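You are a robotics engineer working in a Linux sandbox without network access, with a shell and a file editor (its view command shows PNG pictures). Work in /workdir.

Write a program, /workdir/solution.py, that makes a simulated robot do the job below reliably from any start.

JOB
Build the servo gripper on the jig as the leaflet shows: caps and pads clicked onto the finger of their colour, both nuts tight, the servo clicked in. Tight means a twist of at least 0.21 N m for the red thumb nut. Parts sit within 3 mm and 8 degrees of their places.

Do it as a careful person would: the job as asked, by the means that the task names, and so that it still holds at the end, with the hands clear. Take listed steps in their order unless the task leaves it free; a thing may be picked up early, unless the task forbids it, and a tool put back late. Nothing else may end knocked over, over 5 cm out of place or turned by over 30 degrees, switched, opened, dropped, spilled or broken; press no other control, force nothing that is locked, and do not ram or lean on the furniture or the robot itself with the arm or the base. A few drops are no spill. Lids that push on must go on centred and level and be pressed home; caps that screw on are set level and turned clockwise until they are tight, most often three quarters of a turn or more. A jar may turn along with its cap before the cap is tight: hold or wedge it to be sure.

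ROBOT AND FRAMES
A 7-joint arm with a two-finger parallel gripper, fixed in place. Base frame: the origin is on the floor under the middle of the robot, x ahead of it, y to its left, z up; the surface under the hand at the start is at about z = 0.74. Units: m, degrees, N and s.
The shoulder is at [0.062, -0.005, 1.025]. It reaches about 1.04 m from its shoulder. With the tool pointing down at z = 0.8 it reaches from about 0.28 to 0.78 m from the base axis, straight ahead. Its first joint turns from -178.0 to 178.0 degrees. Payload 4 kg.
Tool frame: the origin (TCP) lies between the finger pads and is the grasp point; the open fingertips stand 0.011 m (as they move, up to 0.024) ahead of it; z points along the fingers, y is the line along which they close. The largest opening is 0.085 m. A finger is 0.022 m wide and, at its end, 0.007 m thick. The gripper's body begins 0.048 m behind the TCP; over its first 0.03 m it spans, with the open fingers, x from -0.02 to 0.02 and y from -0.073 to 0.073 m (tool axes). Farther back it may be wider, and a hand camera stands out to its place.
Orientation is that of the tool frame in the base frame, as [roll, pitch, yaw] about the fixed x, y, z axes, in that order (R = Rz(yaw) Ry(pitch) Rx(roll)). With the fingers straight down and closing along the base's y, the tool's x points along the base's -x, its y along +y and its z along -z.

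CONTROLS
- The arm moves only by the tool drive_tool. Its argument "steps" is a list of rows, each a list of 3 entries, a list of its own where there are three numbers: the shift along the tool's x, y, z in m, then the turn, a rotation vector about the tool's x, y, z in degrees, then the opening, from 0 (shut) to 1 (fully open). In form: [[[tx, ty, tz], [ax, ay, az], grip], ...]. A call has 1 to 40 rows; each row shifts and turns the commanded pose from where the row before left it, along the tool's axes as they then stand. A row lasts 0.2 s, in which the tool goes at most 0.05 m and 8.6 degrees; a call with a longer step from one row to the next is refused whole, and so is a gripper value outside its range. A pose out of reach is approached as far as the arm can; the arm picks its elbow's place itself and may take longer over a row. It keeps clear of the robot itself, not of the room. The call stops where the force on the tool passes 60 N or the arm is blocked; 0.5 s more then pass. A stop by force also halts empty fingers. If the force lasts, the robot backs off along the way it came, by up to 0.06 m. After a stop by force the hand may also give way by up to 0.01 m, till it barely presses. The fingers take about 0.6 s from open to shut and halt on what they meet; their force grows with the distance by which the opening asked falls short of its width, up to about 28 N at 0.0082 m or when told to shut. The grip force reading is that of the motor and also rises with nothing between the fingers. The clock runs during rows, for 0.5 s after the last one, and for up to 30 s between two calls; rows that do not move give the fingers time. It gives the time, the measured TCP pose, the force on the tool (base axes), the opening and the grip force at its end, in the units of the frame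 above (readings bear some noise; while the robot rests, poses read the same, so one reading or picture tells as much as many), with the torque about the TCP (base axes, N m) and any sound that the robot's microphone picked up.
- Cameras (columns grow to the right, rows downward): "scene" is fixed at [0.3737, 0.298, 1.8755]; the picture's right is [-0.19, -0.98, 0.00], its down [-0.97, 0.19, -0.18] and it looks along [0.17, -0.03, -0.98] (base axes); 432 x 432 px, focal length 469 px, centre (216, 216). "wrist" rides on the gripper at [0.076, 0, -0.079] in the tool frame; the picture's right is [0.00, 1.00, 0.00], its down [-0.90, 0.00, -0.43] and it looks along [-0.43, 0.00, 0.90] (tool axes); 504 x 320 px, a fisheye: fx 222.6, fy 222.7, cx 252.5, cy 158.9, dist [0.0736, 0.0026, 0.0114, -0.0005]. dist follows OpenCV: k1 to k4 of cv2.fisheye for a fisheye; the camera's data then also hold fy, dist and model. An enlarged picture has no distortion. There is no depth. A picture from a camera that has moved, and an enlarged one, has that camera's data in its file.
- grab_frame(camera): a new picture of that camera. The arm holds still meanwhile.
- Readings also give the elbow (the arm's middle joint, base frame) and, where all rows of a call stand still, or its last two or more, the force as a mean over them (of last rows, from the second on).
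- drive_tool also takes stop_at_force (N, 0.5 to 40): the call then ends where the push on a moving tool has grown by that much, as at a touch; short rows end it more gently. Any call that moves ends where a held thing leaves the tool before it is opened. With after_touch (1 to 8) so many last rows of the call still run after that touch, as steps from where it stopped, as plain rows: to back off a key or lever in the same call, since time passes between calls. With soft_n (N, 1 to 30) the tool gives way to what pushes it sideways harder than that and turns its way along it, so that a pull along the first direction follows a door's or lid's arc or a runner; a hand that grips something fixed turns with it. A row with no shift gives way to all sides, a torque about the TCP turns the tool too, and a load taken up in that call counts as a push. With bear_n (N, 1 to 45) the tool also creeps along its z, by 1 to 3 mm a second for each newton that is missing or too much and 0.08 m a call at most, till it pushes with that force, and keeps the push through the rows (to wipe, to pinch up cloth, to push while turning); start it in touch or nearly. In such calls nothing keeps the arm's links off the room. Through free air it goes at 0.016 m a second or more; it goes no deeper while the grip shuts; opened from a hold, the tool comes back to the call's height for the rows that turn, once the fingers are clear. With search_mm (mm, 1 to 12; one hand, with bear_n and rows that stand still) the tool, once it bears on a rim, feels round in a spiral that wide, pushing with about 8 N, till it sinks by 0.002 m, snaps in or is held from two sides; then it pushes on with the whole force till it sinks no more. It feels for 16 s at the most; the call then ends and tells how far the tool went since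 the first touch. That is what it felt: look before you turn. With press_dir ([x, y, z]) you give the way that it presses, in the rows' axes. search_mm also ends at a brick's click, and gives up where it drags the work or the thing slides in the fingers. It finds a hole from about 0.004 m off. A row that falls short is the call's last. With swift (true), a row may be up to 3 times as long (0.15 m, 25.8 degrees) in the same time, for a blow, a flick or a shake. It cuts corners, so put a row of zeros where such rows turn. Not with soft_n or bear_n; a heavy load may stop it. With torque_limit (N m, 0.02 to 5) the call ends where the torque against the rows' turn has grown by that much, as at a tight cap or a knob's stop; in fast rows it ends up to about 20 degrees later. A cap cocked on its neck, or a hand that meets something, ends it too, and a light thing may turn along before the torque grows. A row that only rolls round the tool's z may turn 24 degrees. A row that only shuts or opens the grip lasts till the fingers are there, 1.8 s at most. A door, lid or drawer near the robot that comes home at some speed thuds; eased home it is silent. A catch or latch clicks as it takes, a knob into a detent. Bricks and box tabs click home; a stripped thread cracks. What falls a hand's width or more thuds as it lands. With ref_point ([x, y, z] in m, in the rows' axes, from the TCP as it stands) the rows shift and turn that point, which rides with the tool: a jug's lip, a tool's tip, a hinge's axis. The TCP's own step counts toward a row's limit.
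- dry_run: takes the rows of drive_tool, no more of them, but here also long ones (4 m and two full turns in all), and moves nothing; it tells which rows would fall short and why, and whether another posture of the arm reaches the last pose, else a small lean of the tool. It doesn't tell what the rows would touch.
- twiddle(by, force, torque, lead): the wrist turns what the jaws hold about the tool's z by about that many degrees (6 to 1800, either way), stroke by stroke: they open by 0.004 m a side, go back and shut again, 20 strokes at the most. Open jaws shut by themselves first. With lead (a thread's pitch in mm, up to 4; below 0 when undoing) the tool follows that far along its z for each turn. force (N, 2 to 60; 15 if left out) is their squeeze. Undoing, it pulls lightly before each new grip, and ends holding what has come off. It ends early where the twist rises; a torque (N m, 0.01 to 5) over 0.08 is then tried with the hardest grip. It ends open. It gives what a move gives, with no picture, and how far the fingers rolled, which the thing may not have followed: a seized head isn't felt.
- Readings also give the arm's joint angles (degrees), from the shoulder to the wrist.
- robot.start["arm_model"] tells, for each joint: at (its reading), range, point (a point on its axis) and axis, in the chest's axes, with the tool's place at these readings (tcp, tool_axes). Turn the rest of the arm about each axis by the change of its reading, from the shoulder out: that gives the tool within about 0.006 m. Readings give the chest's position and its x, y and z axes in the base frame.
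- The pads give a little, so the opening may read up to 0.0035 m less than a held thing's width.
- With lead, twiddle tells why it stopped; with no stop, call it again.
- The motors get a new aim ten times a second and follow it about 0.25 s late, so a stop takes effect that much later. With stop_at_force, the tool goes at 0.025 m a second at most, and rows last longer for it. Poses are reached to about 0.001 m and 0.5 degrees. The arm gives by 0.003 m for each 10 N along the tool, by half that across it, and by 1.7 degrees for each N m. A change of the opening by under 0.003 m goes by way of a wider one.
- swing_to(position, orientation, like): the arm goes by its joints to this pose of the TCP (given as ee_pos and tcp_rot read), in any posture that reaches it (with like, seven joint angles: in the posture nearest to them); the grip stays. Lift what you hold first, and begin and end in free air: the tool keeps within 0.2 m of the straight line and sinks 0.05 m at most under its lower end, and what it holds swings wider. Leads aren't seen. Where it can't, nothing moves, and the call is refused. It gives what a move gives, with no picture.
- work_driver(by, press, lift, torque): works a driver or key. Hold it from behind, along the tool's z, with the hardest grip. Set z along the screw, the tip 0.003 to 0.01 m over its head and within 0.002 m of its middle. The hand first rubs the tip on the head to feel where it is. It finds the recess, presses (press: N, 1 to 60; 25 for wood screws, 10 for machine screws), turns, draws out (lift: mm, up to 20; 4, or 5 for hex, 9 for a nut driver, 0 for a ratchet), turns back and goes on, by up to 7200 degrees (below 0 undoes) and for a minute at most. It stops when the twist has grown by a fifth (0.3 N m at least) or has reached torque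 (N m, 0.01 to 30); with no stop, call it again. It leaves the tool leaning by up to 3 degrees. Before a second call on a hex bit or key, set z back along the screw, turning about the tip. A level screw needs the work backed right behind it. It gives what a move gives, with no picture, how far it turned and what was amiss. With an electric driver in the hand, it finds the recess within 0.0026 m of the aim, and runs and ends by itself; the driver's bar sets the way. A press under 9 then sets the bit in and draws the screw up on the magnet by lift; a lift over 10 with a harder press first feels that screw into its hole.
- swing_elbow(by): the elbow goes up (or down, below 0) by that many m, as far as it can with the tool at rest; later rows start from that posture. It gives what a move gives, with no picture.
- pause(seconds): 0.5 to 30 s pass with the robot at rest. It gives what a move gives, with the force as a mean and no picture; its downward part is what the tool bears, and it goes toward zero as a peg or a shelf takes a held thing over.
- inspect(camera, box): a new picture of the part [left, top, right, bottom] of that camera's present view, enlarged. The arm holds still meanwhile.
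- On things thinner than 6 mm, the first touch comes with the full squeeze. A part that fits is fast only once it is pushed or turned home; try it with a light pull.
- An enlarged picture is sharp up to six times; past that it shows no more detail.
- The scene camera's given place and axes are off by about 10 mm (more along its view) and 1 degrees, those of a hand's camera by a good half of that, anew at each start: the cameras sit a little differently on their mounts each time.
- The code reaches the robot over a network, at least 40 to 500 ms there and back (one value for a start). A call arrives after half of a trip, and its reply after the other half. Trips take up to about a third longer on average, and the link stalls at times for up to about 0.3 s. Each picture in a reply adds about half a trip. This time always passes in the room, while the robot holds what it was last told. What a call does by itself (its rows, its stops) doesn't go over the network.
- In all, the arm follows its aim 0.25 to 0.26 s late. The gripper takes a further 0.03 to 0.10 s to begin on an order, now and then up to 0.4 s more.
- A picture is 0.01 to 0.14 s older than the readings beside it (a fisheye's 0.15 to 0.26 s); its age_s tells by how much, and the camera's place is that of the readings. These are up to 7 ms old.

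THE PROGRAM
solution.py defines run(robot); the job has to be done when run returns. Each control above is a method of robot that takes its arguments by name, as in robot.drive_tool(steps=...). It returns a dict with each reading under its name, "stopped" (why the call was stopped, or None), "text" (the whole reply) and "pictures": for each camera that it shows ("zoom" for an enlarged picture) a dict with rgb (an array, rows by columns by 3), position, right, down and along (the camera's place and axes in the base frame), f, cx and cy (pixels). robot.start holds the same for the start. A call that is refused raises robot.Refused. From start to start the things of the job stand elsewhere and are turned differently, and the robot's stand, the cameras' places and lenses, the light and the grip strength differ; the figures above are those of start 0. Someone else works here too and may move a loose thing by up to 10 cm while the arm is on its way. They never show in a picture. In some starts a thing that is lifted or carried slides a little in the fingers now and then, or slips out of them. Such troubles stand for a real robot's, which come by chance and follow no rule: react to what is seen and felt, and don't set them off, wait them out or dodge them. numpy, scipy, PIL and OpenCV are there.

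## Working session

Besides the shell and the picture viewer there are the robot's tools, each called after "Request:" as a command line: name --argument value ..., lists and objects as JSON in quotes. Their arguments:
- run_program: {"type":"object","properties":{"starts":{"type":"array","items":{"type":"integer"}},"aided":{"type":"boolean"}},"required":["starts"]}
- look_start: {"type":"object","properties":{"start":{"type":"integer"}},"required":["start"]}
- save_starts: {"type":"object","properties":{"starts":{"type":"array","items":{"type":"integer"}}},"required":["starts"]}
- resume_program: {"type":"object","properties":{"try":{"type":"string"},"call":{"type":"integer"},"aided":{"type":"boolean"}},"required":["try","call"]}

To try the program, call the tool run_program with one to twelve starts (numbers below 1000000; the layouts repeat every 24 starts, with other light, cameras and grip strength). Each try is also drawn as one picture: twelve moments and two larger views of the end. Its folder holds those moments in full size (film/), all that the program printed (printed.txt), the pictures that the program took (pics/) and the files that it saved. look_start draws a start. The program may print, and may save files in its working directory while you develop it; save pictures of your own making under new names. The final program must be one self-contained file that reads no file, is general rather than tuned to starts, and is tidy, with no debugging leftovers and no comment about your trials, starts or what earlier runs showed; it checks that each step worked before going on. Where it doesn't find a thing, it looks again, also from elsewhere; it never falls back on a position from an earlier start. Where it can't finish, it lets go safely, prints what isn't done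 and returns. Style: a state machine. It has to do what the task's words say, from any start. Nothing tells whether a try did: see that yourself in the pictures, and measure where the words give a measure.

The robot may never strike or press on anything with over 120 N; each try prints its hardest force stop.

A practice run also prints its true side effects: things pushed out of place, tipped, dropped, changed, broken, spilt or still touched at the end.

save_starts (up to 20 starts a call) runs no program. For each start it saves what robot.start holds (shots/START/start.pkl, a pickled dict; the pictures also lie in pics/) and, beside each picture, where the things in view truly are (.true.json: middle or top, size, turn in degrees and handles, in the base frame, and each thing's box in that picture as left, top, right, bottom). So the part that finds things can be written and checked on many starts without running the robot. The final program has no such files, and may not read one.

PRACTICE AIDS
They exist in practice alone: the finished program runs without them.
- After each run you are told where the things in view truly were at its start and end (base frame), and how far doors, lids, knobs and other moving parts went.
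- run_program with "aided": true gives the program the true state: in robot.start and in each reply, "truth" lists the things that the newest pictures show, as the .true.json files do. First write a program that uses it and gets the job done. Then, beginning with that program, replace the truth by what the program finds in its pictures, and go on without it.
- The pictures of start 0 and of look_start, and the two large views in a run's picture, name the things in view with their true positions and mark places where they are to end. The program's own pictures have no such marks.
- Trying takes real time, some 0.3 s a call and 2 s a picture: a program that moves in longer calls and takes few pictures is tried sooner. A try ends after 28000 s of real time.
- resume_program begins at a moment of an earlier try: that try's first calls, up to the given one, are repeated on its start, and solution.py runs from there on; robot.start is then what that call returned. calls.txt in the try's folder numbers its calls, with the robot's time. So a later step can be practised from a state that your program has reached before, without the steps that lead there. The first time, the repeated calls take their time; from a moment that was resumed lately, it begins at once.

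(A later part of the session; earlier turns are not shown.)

```bash
cd /workdir && tail -n 430 src/i_build.py
```

```text
                else:
                    state = self.lost if isinstance(trouble, Dropped) else self.recover

    # ------------------------------------------------------------ getting to know the place

    def find_jig(self):
        """Sweeps the hand camera round the arm's base, beginning where the scene camera looks."""
        sight, eye = given_pose(self.arm.robot.start["pictures"]["scene"])[:3, 2:].T
        start = self.model.azimuth(eye + sight * (TABLE_Z - eye[2]) / sight[2])
        for offset in (0, 30, 60, 90, 50, 15, -20, -50, -80, -40):
            azimuth = start + offset
            pose = frame((*self.model.shoulder[:2] + 400 * direction(azimuth), SURVEY_HEIGHT + 10),
                         pointing_down(azimuth, 15))
            if offset or not self.arm.swing(pose):
                self.arm.move(pose)
            for guess in jig_guesses(self.camera.wide(190)):
                if self.model.radius(guess[:3, 3]) < 750:
                    view = self.camera.look(carry(guess, at_height(box((0, 0), 110, 140), 0)))
                    for yaw in (0, 180):
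                        trace = trace_jig(view, guess @ flat(0, 0, 0, yaw) @ flat(*-JIG.middle))
                        if trace:
                            self.frames["jig"] = flat(*trace[0][:2, 3], TABLE_Z + JIG_HEIGHT, yaw_of(trace[0]))
                            return self.calibrate
        raise Trouble("the jig isn't found")

    def calibrate(self):
        jig, views, traces = self.frames["jig"], [], []
        middle = carry(jig, JIG.middle)
        for twist, lean, distance, slant, half in CALIBRATION_VIEWS:
            pose = self.camera.pose_to_see(middle, distance, self.model.azimuth(middle) + twist, lean, slant)
            if self.model.posture(pose) is None or self.arm.move(pose, ease=3):
                continue
            self.arm.rest()
            view = self.camera.look(carry(jig, at_height(box(JIG.middle[:2], min(half, 95), half), 0)))
            self.camera.average_mount(view)
            trace = trace_jig(view, jig)
            if trace:
                views.append(view)
                traces.append(trace[1])
                if len(views) >= 3:
                    self.camera.error, jig, miss = calibrate(views, traces, jig)
        if len(views) < 3 or miss > 0.3:
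            raise Trouble("the camera can't be calibrated on the jig")
        self.frames["jig"], self.palette = jig, Palette(views[0], jig)
        return self.survey

    def vantage(self, spot, height=SURVEY_HEIGHT - TABLE_Z):
        """A pose, high above everything, from which the camera has a spot of the table in view."""
        azimuth = self.model.azimuth(spot)
        lean = np.clip((self.model.radius(spot) - 400) / 12, 0, 28)
        pose = self.camera.pose_to_see(spot, height + 100, azimuth, lean, 10)
        radius = np.clip(self.model.radius(pose[:3, 3]), 300, 640)
        return frame((*self.model.shoulder[:2] + radius * direction(azimuth), TABLE_Z + height), pose[:3, :3])

    def survey(self):
        jig, views = self.frames["jig"], []
        self.arm.move(raised(self.arm.aim, 120))
        for spot in SURVEY_SPOTS:
            self.arm.move(self.vantage(carry(jig, (*spot, -JIG_HEIGHT))))
            self.arm.rest()
            views.append(self.camera.wide(160))
        self.bench = Bench(jig, self.palette, views)
        self.planner = Planner(self.model, self.bench)
        return self.choose

    # ------------------------------------------------------------ taking a part

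    @property
    def target(self):
        return self.frames[self.step.on] @ self.step.place

    def travel(self, goal, load=None):
        first, *level = self.planner.way(self.arm, goal, load)
        up = self.arm.line(self.arm.aim, first, 30, ease=1) if first[2, 3] > self.arm.aim[2, 3] + 1 else []
        stopped = self.arm.follow(up + level + self.arm.line(level[-1], goal, 30, ease=2))
        if stopped:
            raise Trouble(stopped)

    def unwind(self):
        """Brings the arm, with the hand empty, back to its usual posture."""
        azimuth = self.model.azimuth(self.frames["jig"][:3, 3])
        place = (*self.model.shoulder[:2] + 400 * direction(azimuth), SURVEY_HEIGHT + 10)
        self.travel(frame(place, pointing_down(azimuth + self.arm.twist)))
        if not any(self.arm.swing(frame(place, pointing_down(azimuth, lean))) for lean in (0, 25, 45)):
            raise Trouble("the arm can't get back to its usual posture")
        return self.choose

    def choose(self):
        if not self.todo:
            return self.finish
        if self.arm.wound_up:
            return self.unwind
        self.step = self.todo[0]
        if self.suspects:
            return self.examine
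        things = [thing for thing in self.bench.loose if thing.kind is self.step.kind and not self.fallen]
        plans = [(self.planner.grasp(thing, self.target, self.tried), thing) for thing in things]
        plans = [(grasp, thing) for grasp, thing in plans if grasp]
        if not plans:
            return self.search
        self.grasp, self.thing = min(plans, key=lambda plan: plan[0].cost - 100 * min(plan[1].score, 0.8)
                                     + apart(plan[1].pose, self.target) / 100)
        return self.approach

    def search(self):
        """Looks at one more patch of the table, beginning where the part was last seen."""
        if not self.unsearched:
            self.trouble = f"no {self.step.kind.name} is found that the hand can take"
            return self.give_up
        jig = self.frames["jig"]
        start = carry(inverse(jig), self.arm.aim[:3, 3] if self.last_seen is None else self.last_seen)[:2]
        spot = min(self.unsearched, key=lambda spot: np.linalg.norm(spot - start))
        self.unsearched.remove(spot)
        self.arm.opening = FULL_OPENING
        self.travel(self.vantage(carry(jig, (*spot, -JIG_HEIGHT)), 220))
        return self.look_round

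    def look_round(self):
        """Notes what lies below the camera, and where the part may lie if it isn't seen standing upright."""
        bench, kind, before = self.bench, self.step.kind, list(self.bench.loose)
        self.arm.rest()
        view = self.camera.wide(130)
        new = [thing for thing in bench.take_in(view) if thing.kind.colour == kind.colour
               and not any(old.kind is thing.kind and old.overlaps(thing) for old in before)]
        if self.fallen or not any(thing.kind is kind for thing in new):
            bench.loose = [thing for thing in bench.loose if thing not in new]
            spot = view.ground(view.centre, TABLE_Z)[0]
            finds = Fall([Sight(view, bench, kind, spot)], bench, spot, 350).finds(5)
            start = spot if self.last_seen is None else self.last_seen
            self.suspects = sorted((thing for thing in finds if thing.score > 0.15),
                                   key=lambda thing: np.linalg.norm(thing.core - start) / 400 - thing.score)
        return self.choose

    def examine(self):
        """Looks at a suspect place from several sides, to learn whether and how the part lies there."""
        kind, spot, sights = self.step.kind, self.suspects.pop(0).core, []
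        if any(np.linalg.norm((spot - other)[:2]) < 15 for other in self.examined):
            return self.choose
        self.examined.append(spot)
        for view in self.views_of(spot, 1.2 * kind.radius + 25):
            sights.append(Sight(view, self.bench, kind, spot))
        if len(sights) < 2:
            return self.choose
        thing, = Fall(sights, self.bench, spot, int(2 * kind.radius + 80)).finds(1)
        if thing.score < 0.25:
            return self.choose
        self.thing, self.suspects, self.examined, self.last_seen = thing, [], [], thing.core
        tilt = angle_between(thing.pose[:3, 2], UP)
        self.fallen = tilt > (20 if kind.radius < 30 else 4) or thing.pose[2, 3] > TABLE_Z + 4
        if self.fallen:
            return self.rescue
        thing.pose = flat(*thing.centre[:2], TABLE_Z, yaw_of(thing.pose)) @ flat(*-kind.middle)
        self.bench.loose.append(thing)
        return self.choose

    def views_of(self, spot, reach):
        """Pictures of all that is within reach of a spot, from up to three sides."""
        self.arm.opening = FULL_OPENING
        for pose in self.planner.viewpoints(self.camera, spot, 160 + self.step.kind.radius):
            self.travel(pose)
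            self.arm.rest()
            yield self.camera.look(spot + reach * np.vstack([np.eye(3)[:2], -np.eye(3)[:2]]))

    def rescue(self):
        """Prepares to take a fallen part to a free place and stand it up there."""
        self.count_attempt()
        self.suspects = [self.thing]
        self.grasp = self.planner.rescue(self.thing, self.tried)
        if self.grasp is None:
            raise Trouble(f"the fallen {self.thing.kind.name} can't be gripped")
        return self.pick

    def count_attempt(self):
        self.attempts += 1
        if self.attempts > MOST_ATTEMPTS:
            self.troubles = MOST_TROUBLES
            raise Trouble(f"the {self.step.kind.name} can't be taken and fitted")

    def approach(self):
        """Looks at the part again from close above it."""
        bench, expected = self.bench, self.thing
        self.count_attempt()
        self.arm.opening, self.last_seen = FULL_OPENING, expected.centre
        self.travel(self.grasp.hover)
        self.arm.rest()
        view = self.camera.look(carry(expected.pose, expected.kind.corners(30)))
        bench.loose.remove(expected)
        things = [thing for thing in bench.take_in(view)
                  if thing.kind is expected.kind and np.linalg.norm(thing.centre - expected.centre) < 30]
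        self.thing = min(things or [expected], key=lambda thing: np.linalg.norm(thing.centre - expected.centre))
        self.thing.pose, share = settle(view, self.thing)
        bench.loose = [thing for thing in bench.loose if thing is not self.thing]
        if share < (0.4 if things else 0.55):
            bench.take_in(self.camera.wide(170))
            return self.choose
        bench.loose = [thing for thing in bench.loose if not thing.overlaps(self.thing)] + [self.thing]
        self.grasp = self.planner.grasp(self.thing, self.target, self.tried)
        if self.grasp is None:
            return self.choose
        return self.pick if apart(self.grasp.hover, self.arm.aim) < 25 else self.approach

    def pick(self):
        arm, grasp, thing = self.arm, self.grasp, self.thing
        arm.opening = grasp.opening
        self.travel(grasp.hover)
        x, y, z = carry(grasp.grip, thing.kind.skin[:, :3]).T
        top = z[(np.abs(x) < 12) & (np.abs(y) > grasp.hold.width / 2 - 3)].min(initial=tip_depth(grasp.opening) - 8)
        above = grasp.pose @ flat(0, 0, top - tip_depth(grasp.opening) - 6)
        shallow = carry(grasp.grip, thing.kind.core)[2] > tip_depth(grasp.opening) + 1 and not grasp.builds
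        touched = arm.feel(above, 5, 5)
        if not touched:
            arm.trim(above, 1.0)
            touched = arm.feel(grasp.pose @ flat(0, 0, 2.5 * shallow), 4, 2.5)
            touched = touched and (inverse(grasp.pose) @ arm.pose)[2, 3] < -2.5
        if not touched:
            arm.grip(0)
        if touched or not grasp.hold.width - 5 < arm.gap < grasp.hold.width + (3 if grasp.builds else 15):
            self.tried.append(grasp.pose)
            arm.grip(grasp.opening)
            arm.move(grasp.hover)
            return self.choose
        self.bench.loose = [other for other in self.bench.loose if other is not thing]
        off = (inverse(grasp.pose) @ arm.pose)[:3, 3]
        self.grip, self.misses, arm.loaded = flat(-off[0], 0, -off[2]) @ grasp.grip, 0, True
        arm.move(raised(arm.aim, 30), 8, 0)
        return self.carry_over if grasp.builds else self.park

    def park(self):
        """Puts the part down where it is easy to grip."""
        arm, kind = self.arm, self.step.kind
        tool = self.planner.parking(kind, self.grasp.hold, self.grip, arm.aim, self.target)
        self.travel(raised(tool, 30), (kind, self.grip))
        if not arm.feel(raised(tool, 4), 4, 5):
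            arm.feel(raised(tool, -2), 3, 1.5)
        arm.grip(arm.gap + 14)
        arm.move(arm.aim @ flat(0, 0, -HOVER), 25)
        place = tool @ self.grip
        if self.fallen or tilt_of(place) > 5:
            self.fallen, self.suspects = True, [Thing(kind, place)]
            self.last_seen, self.unsearched = self.suspects[0].core, list(SEARCH_SPOTS)
        else:
            self.bench.loose.append(Thing(kind, flat(*place[:2, 3], TABLE_Z, yaw_of(place)), 0.8))
        return self.choose

    # ------------------------------------------------------------ fitting it

    def carry_over(self):
        _, self.place, self.play = self.planner.seat(self.step.kind, self.grasp.hold, self.grip, self.target)
        self.travel(raised(self.place @ inverse(self.grip), self.step.lead + ABOVE_PINS), (self.step.kind, self.grip))
        return self.align

    def align(self):
        """Measures how the part sits in the fingers."""
        kind = self.step.kind
        self.arm.rest()
        view = self.camera.look(carry(self.arm.pose @ self.grip, kind.corners(12)))
        grip, share = held_pose(view, kind, self.grip)
        if share < 0.25:
            raise Trouble(f"the {kind.name} isn't made out in the fingers")
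        self.grip, self.seat = grip, self.place @ inverse(grip)
        if tilt_of(self.seat) > 8:
            raise Trouble(f"the {kind.name} has slid too far in the fingers")
        return self.insert

    def height(self):
        """How far the held part still is above its place."""
        return self.arm.pose[2, 3] - self.seat[2, 3]

    def insert(self):
        arm, step = self.arm, self.step
        arm.heard = ""
        above = raised(self.seat, step.lead + 2)
        if not arm.feel(above, 3, 2.5):
            arm.trim(above, 0.6)
            if not arm.feel(raised(self.seat, step.lead - 3.5), 6, 1.2) and step.fit != "screw":
                if arm.force[2] < 3 or self.height() < step.lead - 2.2:
                    arm.feel(raised(self.seat, -2), 8, 2)
        elif self.height() > step.lead + 3.5:
            raise Trouble(f"the {step.kind.name} touches too early")
        self.misses += 1
        entered = step.lead - 0.9 if step.fit == "screw" else 3
        if self.misses % 2 == 0 and self.height() > entered:
            arm.follow([arm.aim] * 3, bear_n=10, search_mm=4)
        if self.height() < entered:
            return {"loose": self.release, "click": self.click, "screw": self.screw}[step.fit]
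        arm.move(raised(arm.aim, self.seat[2, 3] + step.lead + ABOVE_PINS - arm.aim[2, 3]), 5)
        if self.misses >= 4:
            raise Trouble(f"the {step.kind.name} doesn't go in")
        return self.align

    def click(self):
        """Presses the part home till it is heard to snap."""
        arm = self.arm
        for depth, force in ((10, 20), (25, 35)):
            arm.feel(raised(self.seat, -depth), force, 1.5)
            if "snap" in arm.heard or "click" in arm.heard:
                return self.release
        raise Trouble(f"the {self.step.kind.name} doesn't click in")

    def screw(self):
        """Runs the nut down, stroke by stroke, till it bears on the cover."""
        arm, width, turned = self.arm, self.grasp.hold.width, 0
        for stroke in range(MOST_STROKES):
            if stroke:
                arm.roll(-STROKE)
                arm.grip(width - 3.5)
                if arm.gap < width - 2.8:
                    raise Dropped("the nut has come off its stud")
            sweep = STROKE / 2 + arm.joints[6]
            bears = arm.roll(sweep, np.clip(self.height(), 0, sweep / 360 * PITCH), torque_limit=0.12)
            turned += 0 if bears else sweep
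            arm.grip(width + 8)
            if turned / 360 * PITCH > self.step.lead * (0.5 if bears else 1):
                break
        return self.tighten

    def nut_yaw(self):
        self.arm.rest()
        return yaw_of(locate(self.camera.look(carry(self.place, NUT.corners(5))), NUT, self.place, 1.8)[0])

    def wring(self, angle, torque):
        """Twists the nut, gripped hard over its whole height. Returns whether it withstood the torque."""
        arm, hold = self.arm, self.grasp.hold
        arm.roll(NUT.period * round((arm.twist - angle / 2) / NUT.period))
        around = self.planner.tool_at(flat(*self.place[:3, 3]), hold, tool_yaw(arm.aim) + 90)
        arm.move(around, 3, 0)
        arm.feel(raised(around, -5), 6)
        arm.grip(0)
        stopped = arm.roll(angle, torque_limit=torque)
        arm.grip(hold.width + 7.5)
        arm.move(raised(arm.aim, 5), 3, 0)
        return "torque" in (stopped or "")

    def tighten(self):
        """Wrings the nut till it is seen to have gone far enough; the fingers slip round it as it grows tight."""
        turned, yaw = 0, self.nut_yaw()
        for angle in [0.6 * NUT.period] + MOST_WRINGS * [WRING]:
            self.wring(angle, MOST_TORQUE)
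            before, yaw = yaw, self.nut_yaw()
            turned += max(0, wrap(before - yaw - 9, NUT.period) + 9)
            if turned > TIGHT_TURN:
                break
        return self.prove

    def prove(self):
        """Makes sure that the nut twice withstands more than the twist asked for."""
        withstood = 0
        for torque in PROOF_TORQUES:
            withstood += self.wring(WRING, torque)
            if withstood == 2:
                return self.release
        self.doubts.append("a thumb nut may not be tight")
        return self.release

    def release(self):
        arm = self.arm
        arm.move(raised(arm.aim, max(0, arm.pose[2, 3] - arm.aim[2, 3])), 3, 0)
        arm.grip(self.grasp.hold.width + 2 * max(self.play, 2))
        arm.move(raised(arm.aim, 60), 15)
        return self.check

    def check(self):
        """Makes sure that the part has stayed in its place, if need be from other sides too."""
        kind, placed = self.step.kind, Thing(self.step.kind, self.place)
        self.arm.grip(FULL_OPENING)
        first = self.camera.look(carry(self.place, kind.corners(12)))
        for view in chain([first], self.views_of(placed.core, kind.radius + 15)):
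            pose, share = locate(view, kind, self.place)
            if share > 0.45 and apart(pose, self.place) < 2.5:
                self.frames[kind.name] = pose if share > 0.5 and apart(pose, self.place) < 1.2 else self.place
                break
        else:
            if self.step.fit == "loose":
                raise Dropped(f"the {kind.name} hasn't stayed in its place")
            self.doubts.append(f"the {kind.name} isn't seen in its place")
        self.bench.built.append(placed)
        self.todo.pop(0)
        self.begin_step()
        return self.choose

    # ------------------------------------------------------------ troubles and the end

    def lost(self):
        """Looks for a part that has left the fingers."""
        arm = self.arm
        self.last_seen, self.unsearched = carry(arm.pose @ self.grip, self.step.kind.middle), list(SEARCH_SPOTS)
        self.fallen, self.suspects, self.examined = True, [], []
        arm.grip(arm.opening)
        arm.move(raised(arm.aim, 50))
        arm.opening = FULL_OPENING
        self.travel(self.vantage(np.r_[self.last_seen[:2], TABLE_Z], 200))
        return self.look_round

    def recover(self):
        """Rises clear of whatever stopped the step, puts down what is held and begins the step anew."""
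        arm = self.arm
        arm.move(raised(arm.aim, 30), 10)
        if abs(arm.joints[6]) > MOST_TWIST - 10:
            arm.roll(25 * np.sign(arm.joints[6]), rate=8)
        if self.grasp:
            self.tried.append(self.grasp.pose)
        return self.park if arm.loaded else self.choose

    def give_up(self):
        """Puts down what is held, on a free place or else where it is, and takes the hand clear."""
        arm = self.arm
        if arm.loaded and self.troubles == MOST_TROUBLES + 1:
            arm.move(raised(arm.aim, 30), 10)
            self.park()
        elif arm.loaded:
            arm.feel(raised(arm.aim, TABLE_Z - arm.aim[2, 3]), 4, 5)
            arm.grip(arm.gap + 10)
        arm.move(raised(arm.aim, max(0, SURVEY_HEIGHT - 100 - arm.aim[2, 3])), 15)
        return self.report

    def finish(self):
        self.travel(self.vantage(self.frames["jig"][:3, 3]))
        return self.report

    def report(self):
        if self.todo:
            print(f"Stopped: {self.trouble}. Not fitted: {', '.join(step.kind.name for step in self.todo)}.")
        elif self.doubts:
            print(f"All parts are on, but: {'; '.join(self.doubts)}.")
        else:
            print("The gripper is built.")


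def run(robot):
    Builder(robot).run()
```

```bash
cd /workdir && ls -lt dev | head -20 && cat dev/opt.py && cat dev/trace.py && cat build.sh && sed -n 1,50p src/i_build.py
```

```text
total 140
-rw-r--r-- 1 agent agent 2534 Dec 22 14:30 cover2.py
-rw-r--r-- 1 agent agent 1998 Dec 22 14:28 cover.py
-rw-r--r-- 1 agent agent  228 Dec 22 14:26 opt.py
-rw-r--r-- 1 agent agent  823 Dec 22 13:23 nut4.py
-rw-r--r-- 1 agent agent 9869 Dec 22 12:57 trace.py
-rw-r--r-- 1 agent agent 1489 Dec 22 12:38 nut3.py
drwxr-xr-x 2 agent agent 4096 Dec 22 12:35 __pycache__
-rw-r--r-- 1 agent agent  433 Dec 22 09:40 nx.py
-rw-r--r-- 1 agent agent 1094 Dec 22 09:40 nx_head.py
-rw-r--r-- 1 agent agent 1574 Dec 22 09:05 nut2.py
-rw-r--r-- 1 agent agent  508 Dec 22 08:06 nut.py
-rw-r--r-- 1 agent agent 1232 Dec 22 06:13 lint.py
-rw-r--r-- 1 agent agent 1285 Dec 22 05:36 pocket.py
-rw-r--r-- 1 agent agent 1284 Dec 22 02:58 nutx.py
-rw-r--r-- 1 agent agent 3888 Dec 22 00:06 lib.py
-rw-r--r-- 1 agent agent  318 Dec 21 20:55 ed.py
-rw-r--r-- 1 agent agent  705 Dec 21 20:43 pics.py
-rw-r--r-- 1 agent agent 2781 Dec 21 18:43 collect.py
-rw-r--r-- 1 agent agent 1981 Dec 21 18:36 t2.py
STATES='find_jig calibrate survey search look_round examine rescue unwind choose approach pick park carry_over align insert click screw tighten prove release check finish lost recover give_up'.split()
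OPT.update(chars=0,stop=0)


# ======== development only: logging and resuming ========
import pickle,time,os,re,sys,traceback
OPT=dict(stop=None,resume=None)
exec(open('/workdir/dev/opt.py').read())
def _fmt(p,n=2): return ' '.join(f'{x:.{n}f}' for x in p)
def _six(a,b):
    d=inverse(a)@b;return _fmt(np.r_[d[:3,3],turn_of(d)],1)
def run(robot):
    t0=time.time();log=[];ctx=dict(state='',n=0,pics=0);det=open('detail.txt','w',buffering=1);pend=[]
    def say(*a,quiet=False):
        flush()
        if not quiet: print(*a)
        print(*a,file=det)
    def flush():
        while pend:
            line,pose=pend.pop(0);print(line.replace('@AIM',_six(B.arm.aim,pose)),file=det)
    st=robot.start
    if OPT['resume']:
        d=os.path.dirname(OPT['resume'])
        st=dict(pickle.load(open(d+'/start.pkl','rb')))
        first_pose=dict(st);st.update({k:v for k,v in robot.pause(seconds=0.5).items() if k!='pictures'});ctx['n']=OPT.get('call',0)+1
    pickle.dump(first_pose if OPT['resume'] else st,open('start.pkl','wb'))
    class R:
        start=st;Refused=robot.Refused
        def __getattr__(s,n):
            f=getattr(robot,n)
            def call(**k):
                flush();ctx['n']+=1
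                try: o=f(**k)
                except robot.Refused as e: say('   REFUSED',n,e);raise
                if n=='inspect':
                    ctx['pics']+=1
                    log.append(dict(pic=o['pictures']['zoom'],pose=B.arm.pose,gap=B.arm.gap,tag=ctx['state'],step=20-len(B.todo),grip=getattr(B,'grip',None),place=getattr(B,'place',None),n=ctx['n'],truth=o.get('truth')))
                else:
                    ctx['clock']=o.get('clock')
                    extra=' / '.join(l for l in o['text'].split('\n') if not re.match(r'(clock|ee_pos|tcp_rot|ft_force|torque|finger_gap|grasp_force|joint angles|elbow|chest|mean force|joints allow|truth|stops so far|hardest)',l) and l.strip())
                    extra=re.sub(r"stopped in row (\d+): the force on the tool changed by as much as was asked; the commanded pose now lies on the row's line, as far along as the tool got",r'STOP\1',extra)[:OPT.get('chars',300)]
                    pose=frame(1000*np.array(o['ee_pos']),Rotation.from_euler('xyz',o['tcp_rot'],degrees=True).as_matrix())
                    ref=B.seat if hasattr(B,'seat') and ctx['state'] in ('insert','screw','tighten','prove','press','click','release','feel_round') else B.grasp.pose if ctx['state']=='pick' else None
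                    rel=f"rel[{_six(ref,pose)}]" if ref is not None else f"at[{_fmt(pose[:3,3],0)}]"
                    line=f"   #{ctx['n']} {o['clock']:.0f}s {n.replace('drive_tool','d%d'%len(k.get('steps',[])))} F[{_fmt(o['ft_force'],1)}] Tz {o['torque'][2]:.2f} g{o['finger_gap']*1e3:.1f} {rel} aim[@AIM] q7 {o['joint angles'][6]:.0f} {extra}"
                    pend.append((line,pose))
                    if extra and not re.fullmatch(r'(STOP\d+)? ?/? ?(heard: snap)?( / STOP\d+)?',extra) and not re.search('torque grew by|rose to the torque|it sank and bears',extra): print(line.replace(' aim[@AIM]',''))
                return o
            return call
    B=Builder(R());G=globals()
    def spy(name,show):
        if name not in G: return
        f=G[name]
        def g(*a,**k):
            o=f(*a,**k);say('   ',name,f'pic{len(log)-1}',show(o,*a),quiet=True);return o
        G[name]=g
    spy('held_pose',lambda o,v,k,g,*r:f'share {o[1]:.2f} mid-shift(tool) {_fmt(carry(o[0],k.middle)-carry(g,k.middle))} turn {_fmt(turn_of(o[0]@inverse(g)))} gap {v.gap:.1f}')
    spy('settle',lambda o,v,t:f'share {o[1]:.2f} score {t.score:.2f} at {_fmt(carry(inverse(B.frames["jig"]),carry(o[0],t.kind.middle))[:2])} moved {apart(o[0],t.pose):.1f}')
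    fits=[];looks=[]
    _fin=Fall.finds
    def fin(s,count):
        o=_fin(s,count);k=s.kind;J=lambda p:_fmt(carry(inverse(B.frames["jig"]),p),0)
        if count==1:
            t=o[0];fits.append(dict(kind=k.name,spot=B.examined[-1],pics=list(range(len(log)-len(s.sights),len(log))),pose=t.pose,score=t.score,snap=snap(),tried=list(B.tried)))
            seen.append(f'<{t.score:.2f} {angle_between(t.pose[:3,2],UP):.0f}d z{t.pose[2,3]-740:.0f}>')
            say(f'    fit{len(fits)-1} pic{len(log)-1} {k.name} score {t.score:.2f} tilt {angle_between(t.pose[:3,2],UP):.0f} at {J(t.core)} spot {J(B.examined[-1])}',quiet=True)
        else:
            looks.append(dict(kind=k.name,pic=len(log)-1,snap=snap(),last=B.last_seen));say(f'    suspects pic{len(log)-1}',[J(t.core)+f' s{t.score:.2f}' for t in o],quiet=True)
        return o
    Fall.finds=fin
    _loc=G['locate']
    def loc(v,k,p,*a,**kw):
        o=_loc(v,k,p,*a,**kw)
        if ctx['state'] in ('check','finish'): say(f'    locate {k.name} pic{len(log)-1} share {o[1]:.2f} off {_six(p,o[0])}',quiet=True)
        return o
    G['locate']=loc
    def snap():
        return dict(frames=B.frames,error=B.camera.error,mount=B.camera.mount,done=20-len(B.todo),palette=B.palette.__dict__,
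            bench={k:(v.copy() if k=='clutter' else v) for k,v in B.bench.__dict__.items() if k in ('places','board','edge','clutter','jig')},
            loose=[(t.kind.name,t.pose,t.score) for t in B.bench.loose],built=[(t.kind.name,t.pose,t.score) for t in B.bench.built],aim=B.arm.aim,opening=B.arm.opening,lens=B.camera.lens,model=B.model.__dict__)
    if OPT['resume']:
        S=pickle.load(open(OPT['resume'],'rb'));K={k.name:k for k in KINDS}
        B.frames=S['frames'];B.camera.error=S['error'];B.camera.mount=S['mount'];B.camera.lens=S['lens'];B.todo=list(LEAFLET)[S['done']:]
        B.palette=Palette.__new__(Palette);B.palette.__dict__.update(S['palette']);B.model.__dict__.update(S['model'])
        b=B.bench=Bench.__new__(Bench);b.__dict__.update(S['bench']);b.palette=B.palette;b.plate=Thing(JIG,raised(b.jig,-JIG_HEIGHT))
        b.loose=[Thing(K[n],p,s) for n,p,s in S['loose']];b.built=[Thing(K[n],p,s) for n,p,s in S['built']]
        B.planner=Planner(B.model,b);B.arm.aim=S['aim'];B.arm.opening=S['opening']
    def dump():
        pickle.dump(dict(log=log,fits=fits,looks=looks,error=B.camera.error,mount=B.camera.mount,jig=B.frames.get('jig'),palette=B.palette.__dict__ if hasattr(B,'palette') else None),open('log.pkl','wb'))
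    seen=[]
    def wrapstate(name):
        f=getattr(B,name)
        def g():
            flush();ctx['state']=name;done=20-len(B.todo)
            if name=='choose' and ctx.get('saved')!=done:
                ctx['saved']=done;pickle.dump(snap(),open(f'snap{done}.pkl','wb'))
                if seen: print('   ',' '.join(seen));seen.clear()
                say(f"== {done} {B.todo[0].kind.name if B.todo else 'end'} call {ctx['n']} clock {ctx.get('clock')} real {time.time()-t0:.0f} q {B.arm.joints.round()}",quiet=True)
                seen.append(f"{done} {B.todo[0].kind.name if B.todo else 'end'} @{ctx['n']}:")
                if OPT['stop'] is not None and done>=OPT['stop']: return None
            if name=='pick': gr=B.grasp;say(f"  pick builds={gr.builds} cost {gr.cost:.1f} lean {tilt_of(gr.pose):.0f} twist {B.model.twist(gr.pose):.0f} open {gr.opening:.0f} hold {np.round(gr.hold.point)}",quiet=True)
            else: say('  '+name,quiet=True)
            if name not in QUIET: seen.append(name+(f'({B.trouble})' if name in ('recover','give_up') else ''))
            return f()
        setattr(B,name,g)
    if OPT.get('stress'):
        rng=np.random.default_rng(int(abs(st['ee_pos'][0]*1e5))+OPT.get('seed',0));normal=B.carry_over;quit=B.give_up
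        G['MOST_ATTEMPTS']=10
        def carry_over():
            if ctx.get('dropped')==len(B.todo): return normal()
            ctx['dropped']=len(B.todo);kind=B.step.kind
            if rng.random()>OPT['stress']*(0.5 if kind.radius>30 else 1): return normal()
            cost,B.place,play=B.planner.seat(kind,B.grasp.hold,B.grip,B.target)
            poses=B.planner.way(B.arm,raised(B.place@inverse(B.grip),B.step.lead+ABOVE_PINS),(kind,B.grip))
            n=int(rng.integers(0,len(poses)-1));pose=poses[n];tilt=rng.uniform(-28,50) if kind.radius<30 and rng.random()<OPT.get('tilt',0.6) else 0
            tip=flat(0,0,20);goal=raised(pose@tip@frame(rotation=turn(0,tilt,0))@inverse(tip),12 if tilt else 0)
            if B.planner.lift_needed(B.bench.terrain(2),goal,hand_points(30))>0 or B.planner.strain(goal,0)==np.inf: goal,tilt=pose,0
            B.travel(goal,(kind,B.grip));B.arm.loaded=False;B.arm.opening=min(85,B.arm.gap+20)
            d=poses[min(n+2,len(poses)-1)][:3,3]-pose[:3,3];B.arm.move(flat(d[0],d[1],max(d[2],0))@goal,30,0)
            say(f'    FORCED DROP at {_fmt(carry(inverse(B.frames["jig"]),carry(goal@B.grip,kind.middle)),0)} tilt {tilt:.0f}',quiet=True)
            raise Dropped('forced')
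        def give_up():
            if B.arm.loaded or B.bench is None or B.step.kind is PALM or B.step.kind in FINGERS.values(): return quit()
            B.frames.setdefault(B.step.kind.name,B.target);B.todo.pop(0);B.begin_step();return B.choose
        B.carry_over,B.give_up=carry_over,give_up
        _bs=B.begin_step
        _lost=B.lost
        def lost():
            o=_lost();j=carry(inverse(B.frames['jig']),B.last_seen)[:2];B.unsearched=sorted(B.unsearched,key=lambda s:np.linalg.norm(s-j))[:4];return o
        B.lost=lost
    if OPT.get('only'): B.todo=[LEAFLET[i] for i in OPT['only']]
    if OPT.get('hook'): exec(open(OPT['hook']).read(),dict(G,B=B,robot=robot,say=say))
    QUIET=('choose','carry_over','align','release','check','click','look_round','examine','approach','pick','tighten','prove')
    for name in STATES:
        if hasattr(B,name): wrapstate(name)
    if OPT['resume']: B.find_jig=B.choose
    try: B.run()
    except Exception: traceback.print_exc(file=sys.stdout)
    finally:
        flush();dump();print('   ',' '.join(seen))
        say(f"END done {20-len(B.todo)} calls {ctx['n']} pics {ctx['pics']} real {time.time()-t0:.0f}")
#!/bin/bash
# usage: build.sh [extra files appended after the sources]
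cd /workdir; cat src/[a-z]_*.py "$@" > solution.py; python3 -c "import ast;ast.parse(open('solution.py').read())"


# ---------------------------------------------------------------- the state machine

SURVEY_HEIGHT = TABLE_Z + 290
SURVEY_SPOTS = [(0, 150), (-300, 180), (-280, -60), (0, -120), (270, -60), (280, 180)]
CALIBRATION_VIEWS = [(0, 24, 290, 12, 125), (100, 0, 260, 20, 125), (0, 0, 280, 25, 125), (-100, 0, 260, 20, 125),
                     (-55, 0, 160, 25, 75)]
SEARCH_SPOTS = [(x, y) for x in (-450, -300, -150, 0, 170, 340) for y in (-110, 50, 210)]
ABOVE_PINS = 12.0
PITCH, STROKE, WRING, TIGHT_TURN = 1.0, 300.0, 180.0, 42.0
MOST_TORQUE, PROOF_TORQUES = 0.6, 3 * [0.3] + 5 * [0.25]
MOST_ATTEMPTS, MOST_TROUBLES, MOST_STROKES, MOST_WRINGS = 16, 8, 14, 9


class Builder:
    """Each state is a method that returns the next state, or None at the end."""

    def __init__(self, robot):
        self.arm = Arm(robot)
        self.model = self.arm.model
        self.camera = Camera(robot, self.arm)
        self.todo = list(LEAFLET)
        self.frames, self.doubts = {}, []
        self.bench = self.grasp = self.trouble = None
        self.begin_step()

    def begin_step(self):
        self.tried, self.unsearched, self.last_seen = [], list(SEARCH_SPOTS), None
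        self.suspects, self.examined, self.fallen = [], [], False
        self.attempts = self.troubles = 0

    def run(self):
        state = self.find_jig
        while state:
            try:
                state = state()
            except (Trouble, self.arm.robot.Refused) as trouble:
                self.trouble, self.troubles = trouble, self.troubles + 1
                if self.troubles > MOST_TROUBLES + 2:
                    state = self.report
                elif self.troubles > MOST_TROUBLES:
                    state = self.give_up
                elif self.bench is None:
                    state = self.find_jig if self.troubles < 3 else self.give_up
                else:
                    state = self.lost if isinstance(trouble, Dropped) else self.recover

    # ------------------------------------------------------------ getting to know the place
```

```bash
cd /workdir && f=$(ls -t dev/nut*.py | head -1); echo $f; cat $f; ls runs | awk -F_ '{print $1}' | uniq -c | tail -12; grep -n "def roll" -A22 src/c_arm.py
```

```text
dev/nut4.py
arm=B.arm;st={};o=[]
_y,_w,_p,_roll=B.nut_yaw,B.wring,B.prove,arm.roll
def ny():
    y=_y()
    if 'y' in st: o.append('>%+.0f'%(wrap(st['y']-y-9,30)+9))
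    st['y']=y;return y
def roll(a,*r,**k):
    t=arm.twist;s=_roll(a,*r,**k)
    if k.get('torque_limit',0)>0.2: o.append('%.2f:r%.0f%s'%(k['torque_limit'],t-arm.twist,'S' if s and 'torque' in s else s or ''))
    return s
def prove():
    n=_p();ny();arm.feel(raised(arm.aim,-5),6);arm.grip(0);o.append('F%.0f static'%robot.pause(seconds=0.5)['grasp_force']);T=[]
    for i in range(15):
        _roll(2);T.append(round(100*np.mean([robot.pause(seconds=0.5)['torque'][2] for _ in range(2)])))
    o.append(sorted(T)[-3:]);arm.grip(35);arm.move(raised(arm.aim,5),3,0);ny();say('    ',*o,arm.heard);st.clear();o.clear();return n
B.nut_yaw,B.prove,arm.roll=ny,prove,roll
      8 022
      8 023
      3 024
      6 025
      1 026
      6 027
      5 028
      5 029
      8 030
      4 032
      8 033
      8 034
178:    def roll(self, angle, sink=0.0, rate=23.0, **options):
179-        """Turns the tool about its own axis, clockwise seen from behind, while it sinks along it."""
180-        shares = np.linspace(0, 1, 1 + int(np.ceil(abs(angle) / rate)))[1:]
181-        return self.follow([self.aim @ flat(0, 0, share * sink, share * angle) for share in shares], **options)
182-
183-    def grip(self, opening):
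184-        self.opening, self.loaded = float(np.clip(opening, 0, FULL_OPENING)), False
185-        return self.follow([self.aim])
```

```bash
cd /workdir && sed -i "s|^OPT.update.*|OPT.update(chars=90,stop=None,hook='/workdir/dev/nut4.py')|" dev/opt.py && cat dev/opt.py && ./build.sh dev/trace.py && head -c $(stat -c %s tmp/plain_v3.py) solution.py | cmp - tmp/plain_v3.py && echo "same code + logging"
```

```text
STATES='find_jig calibrate survey search look_round examine rescue unwind choose approach pick park carry_over align insert click screw tighten prove release check finish lost recover give_up'.split()
OPT.update(chars=90,stop=None,hook='/workdir/dev/nut4.py')
same code + logging
```

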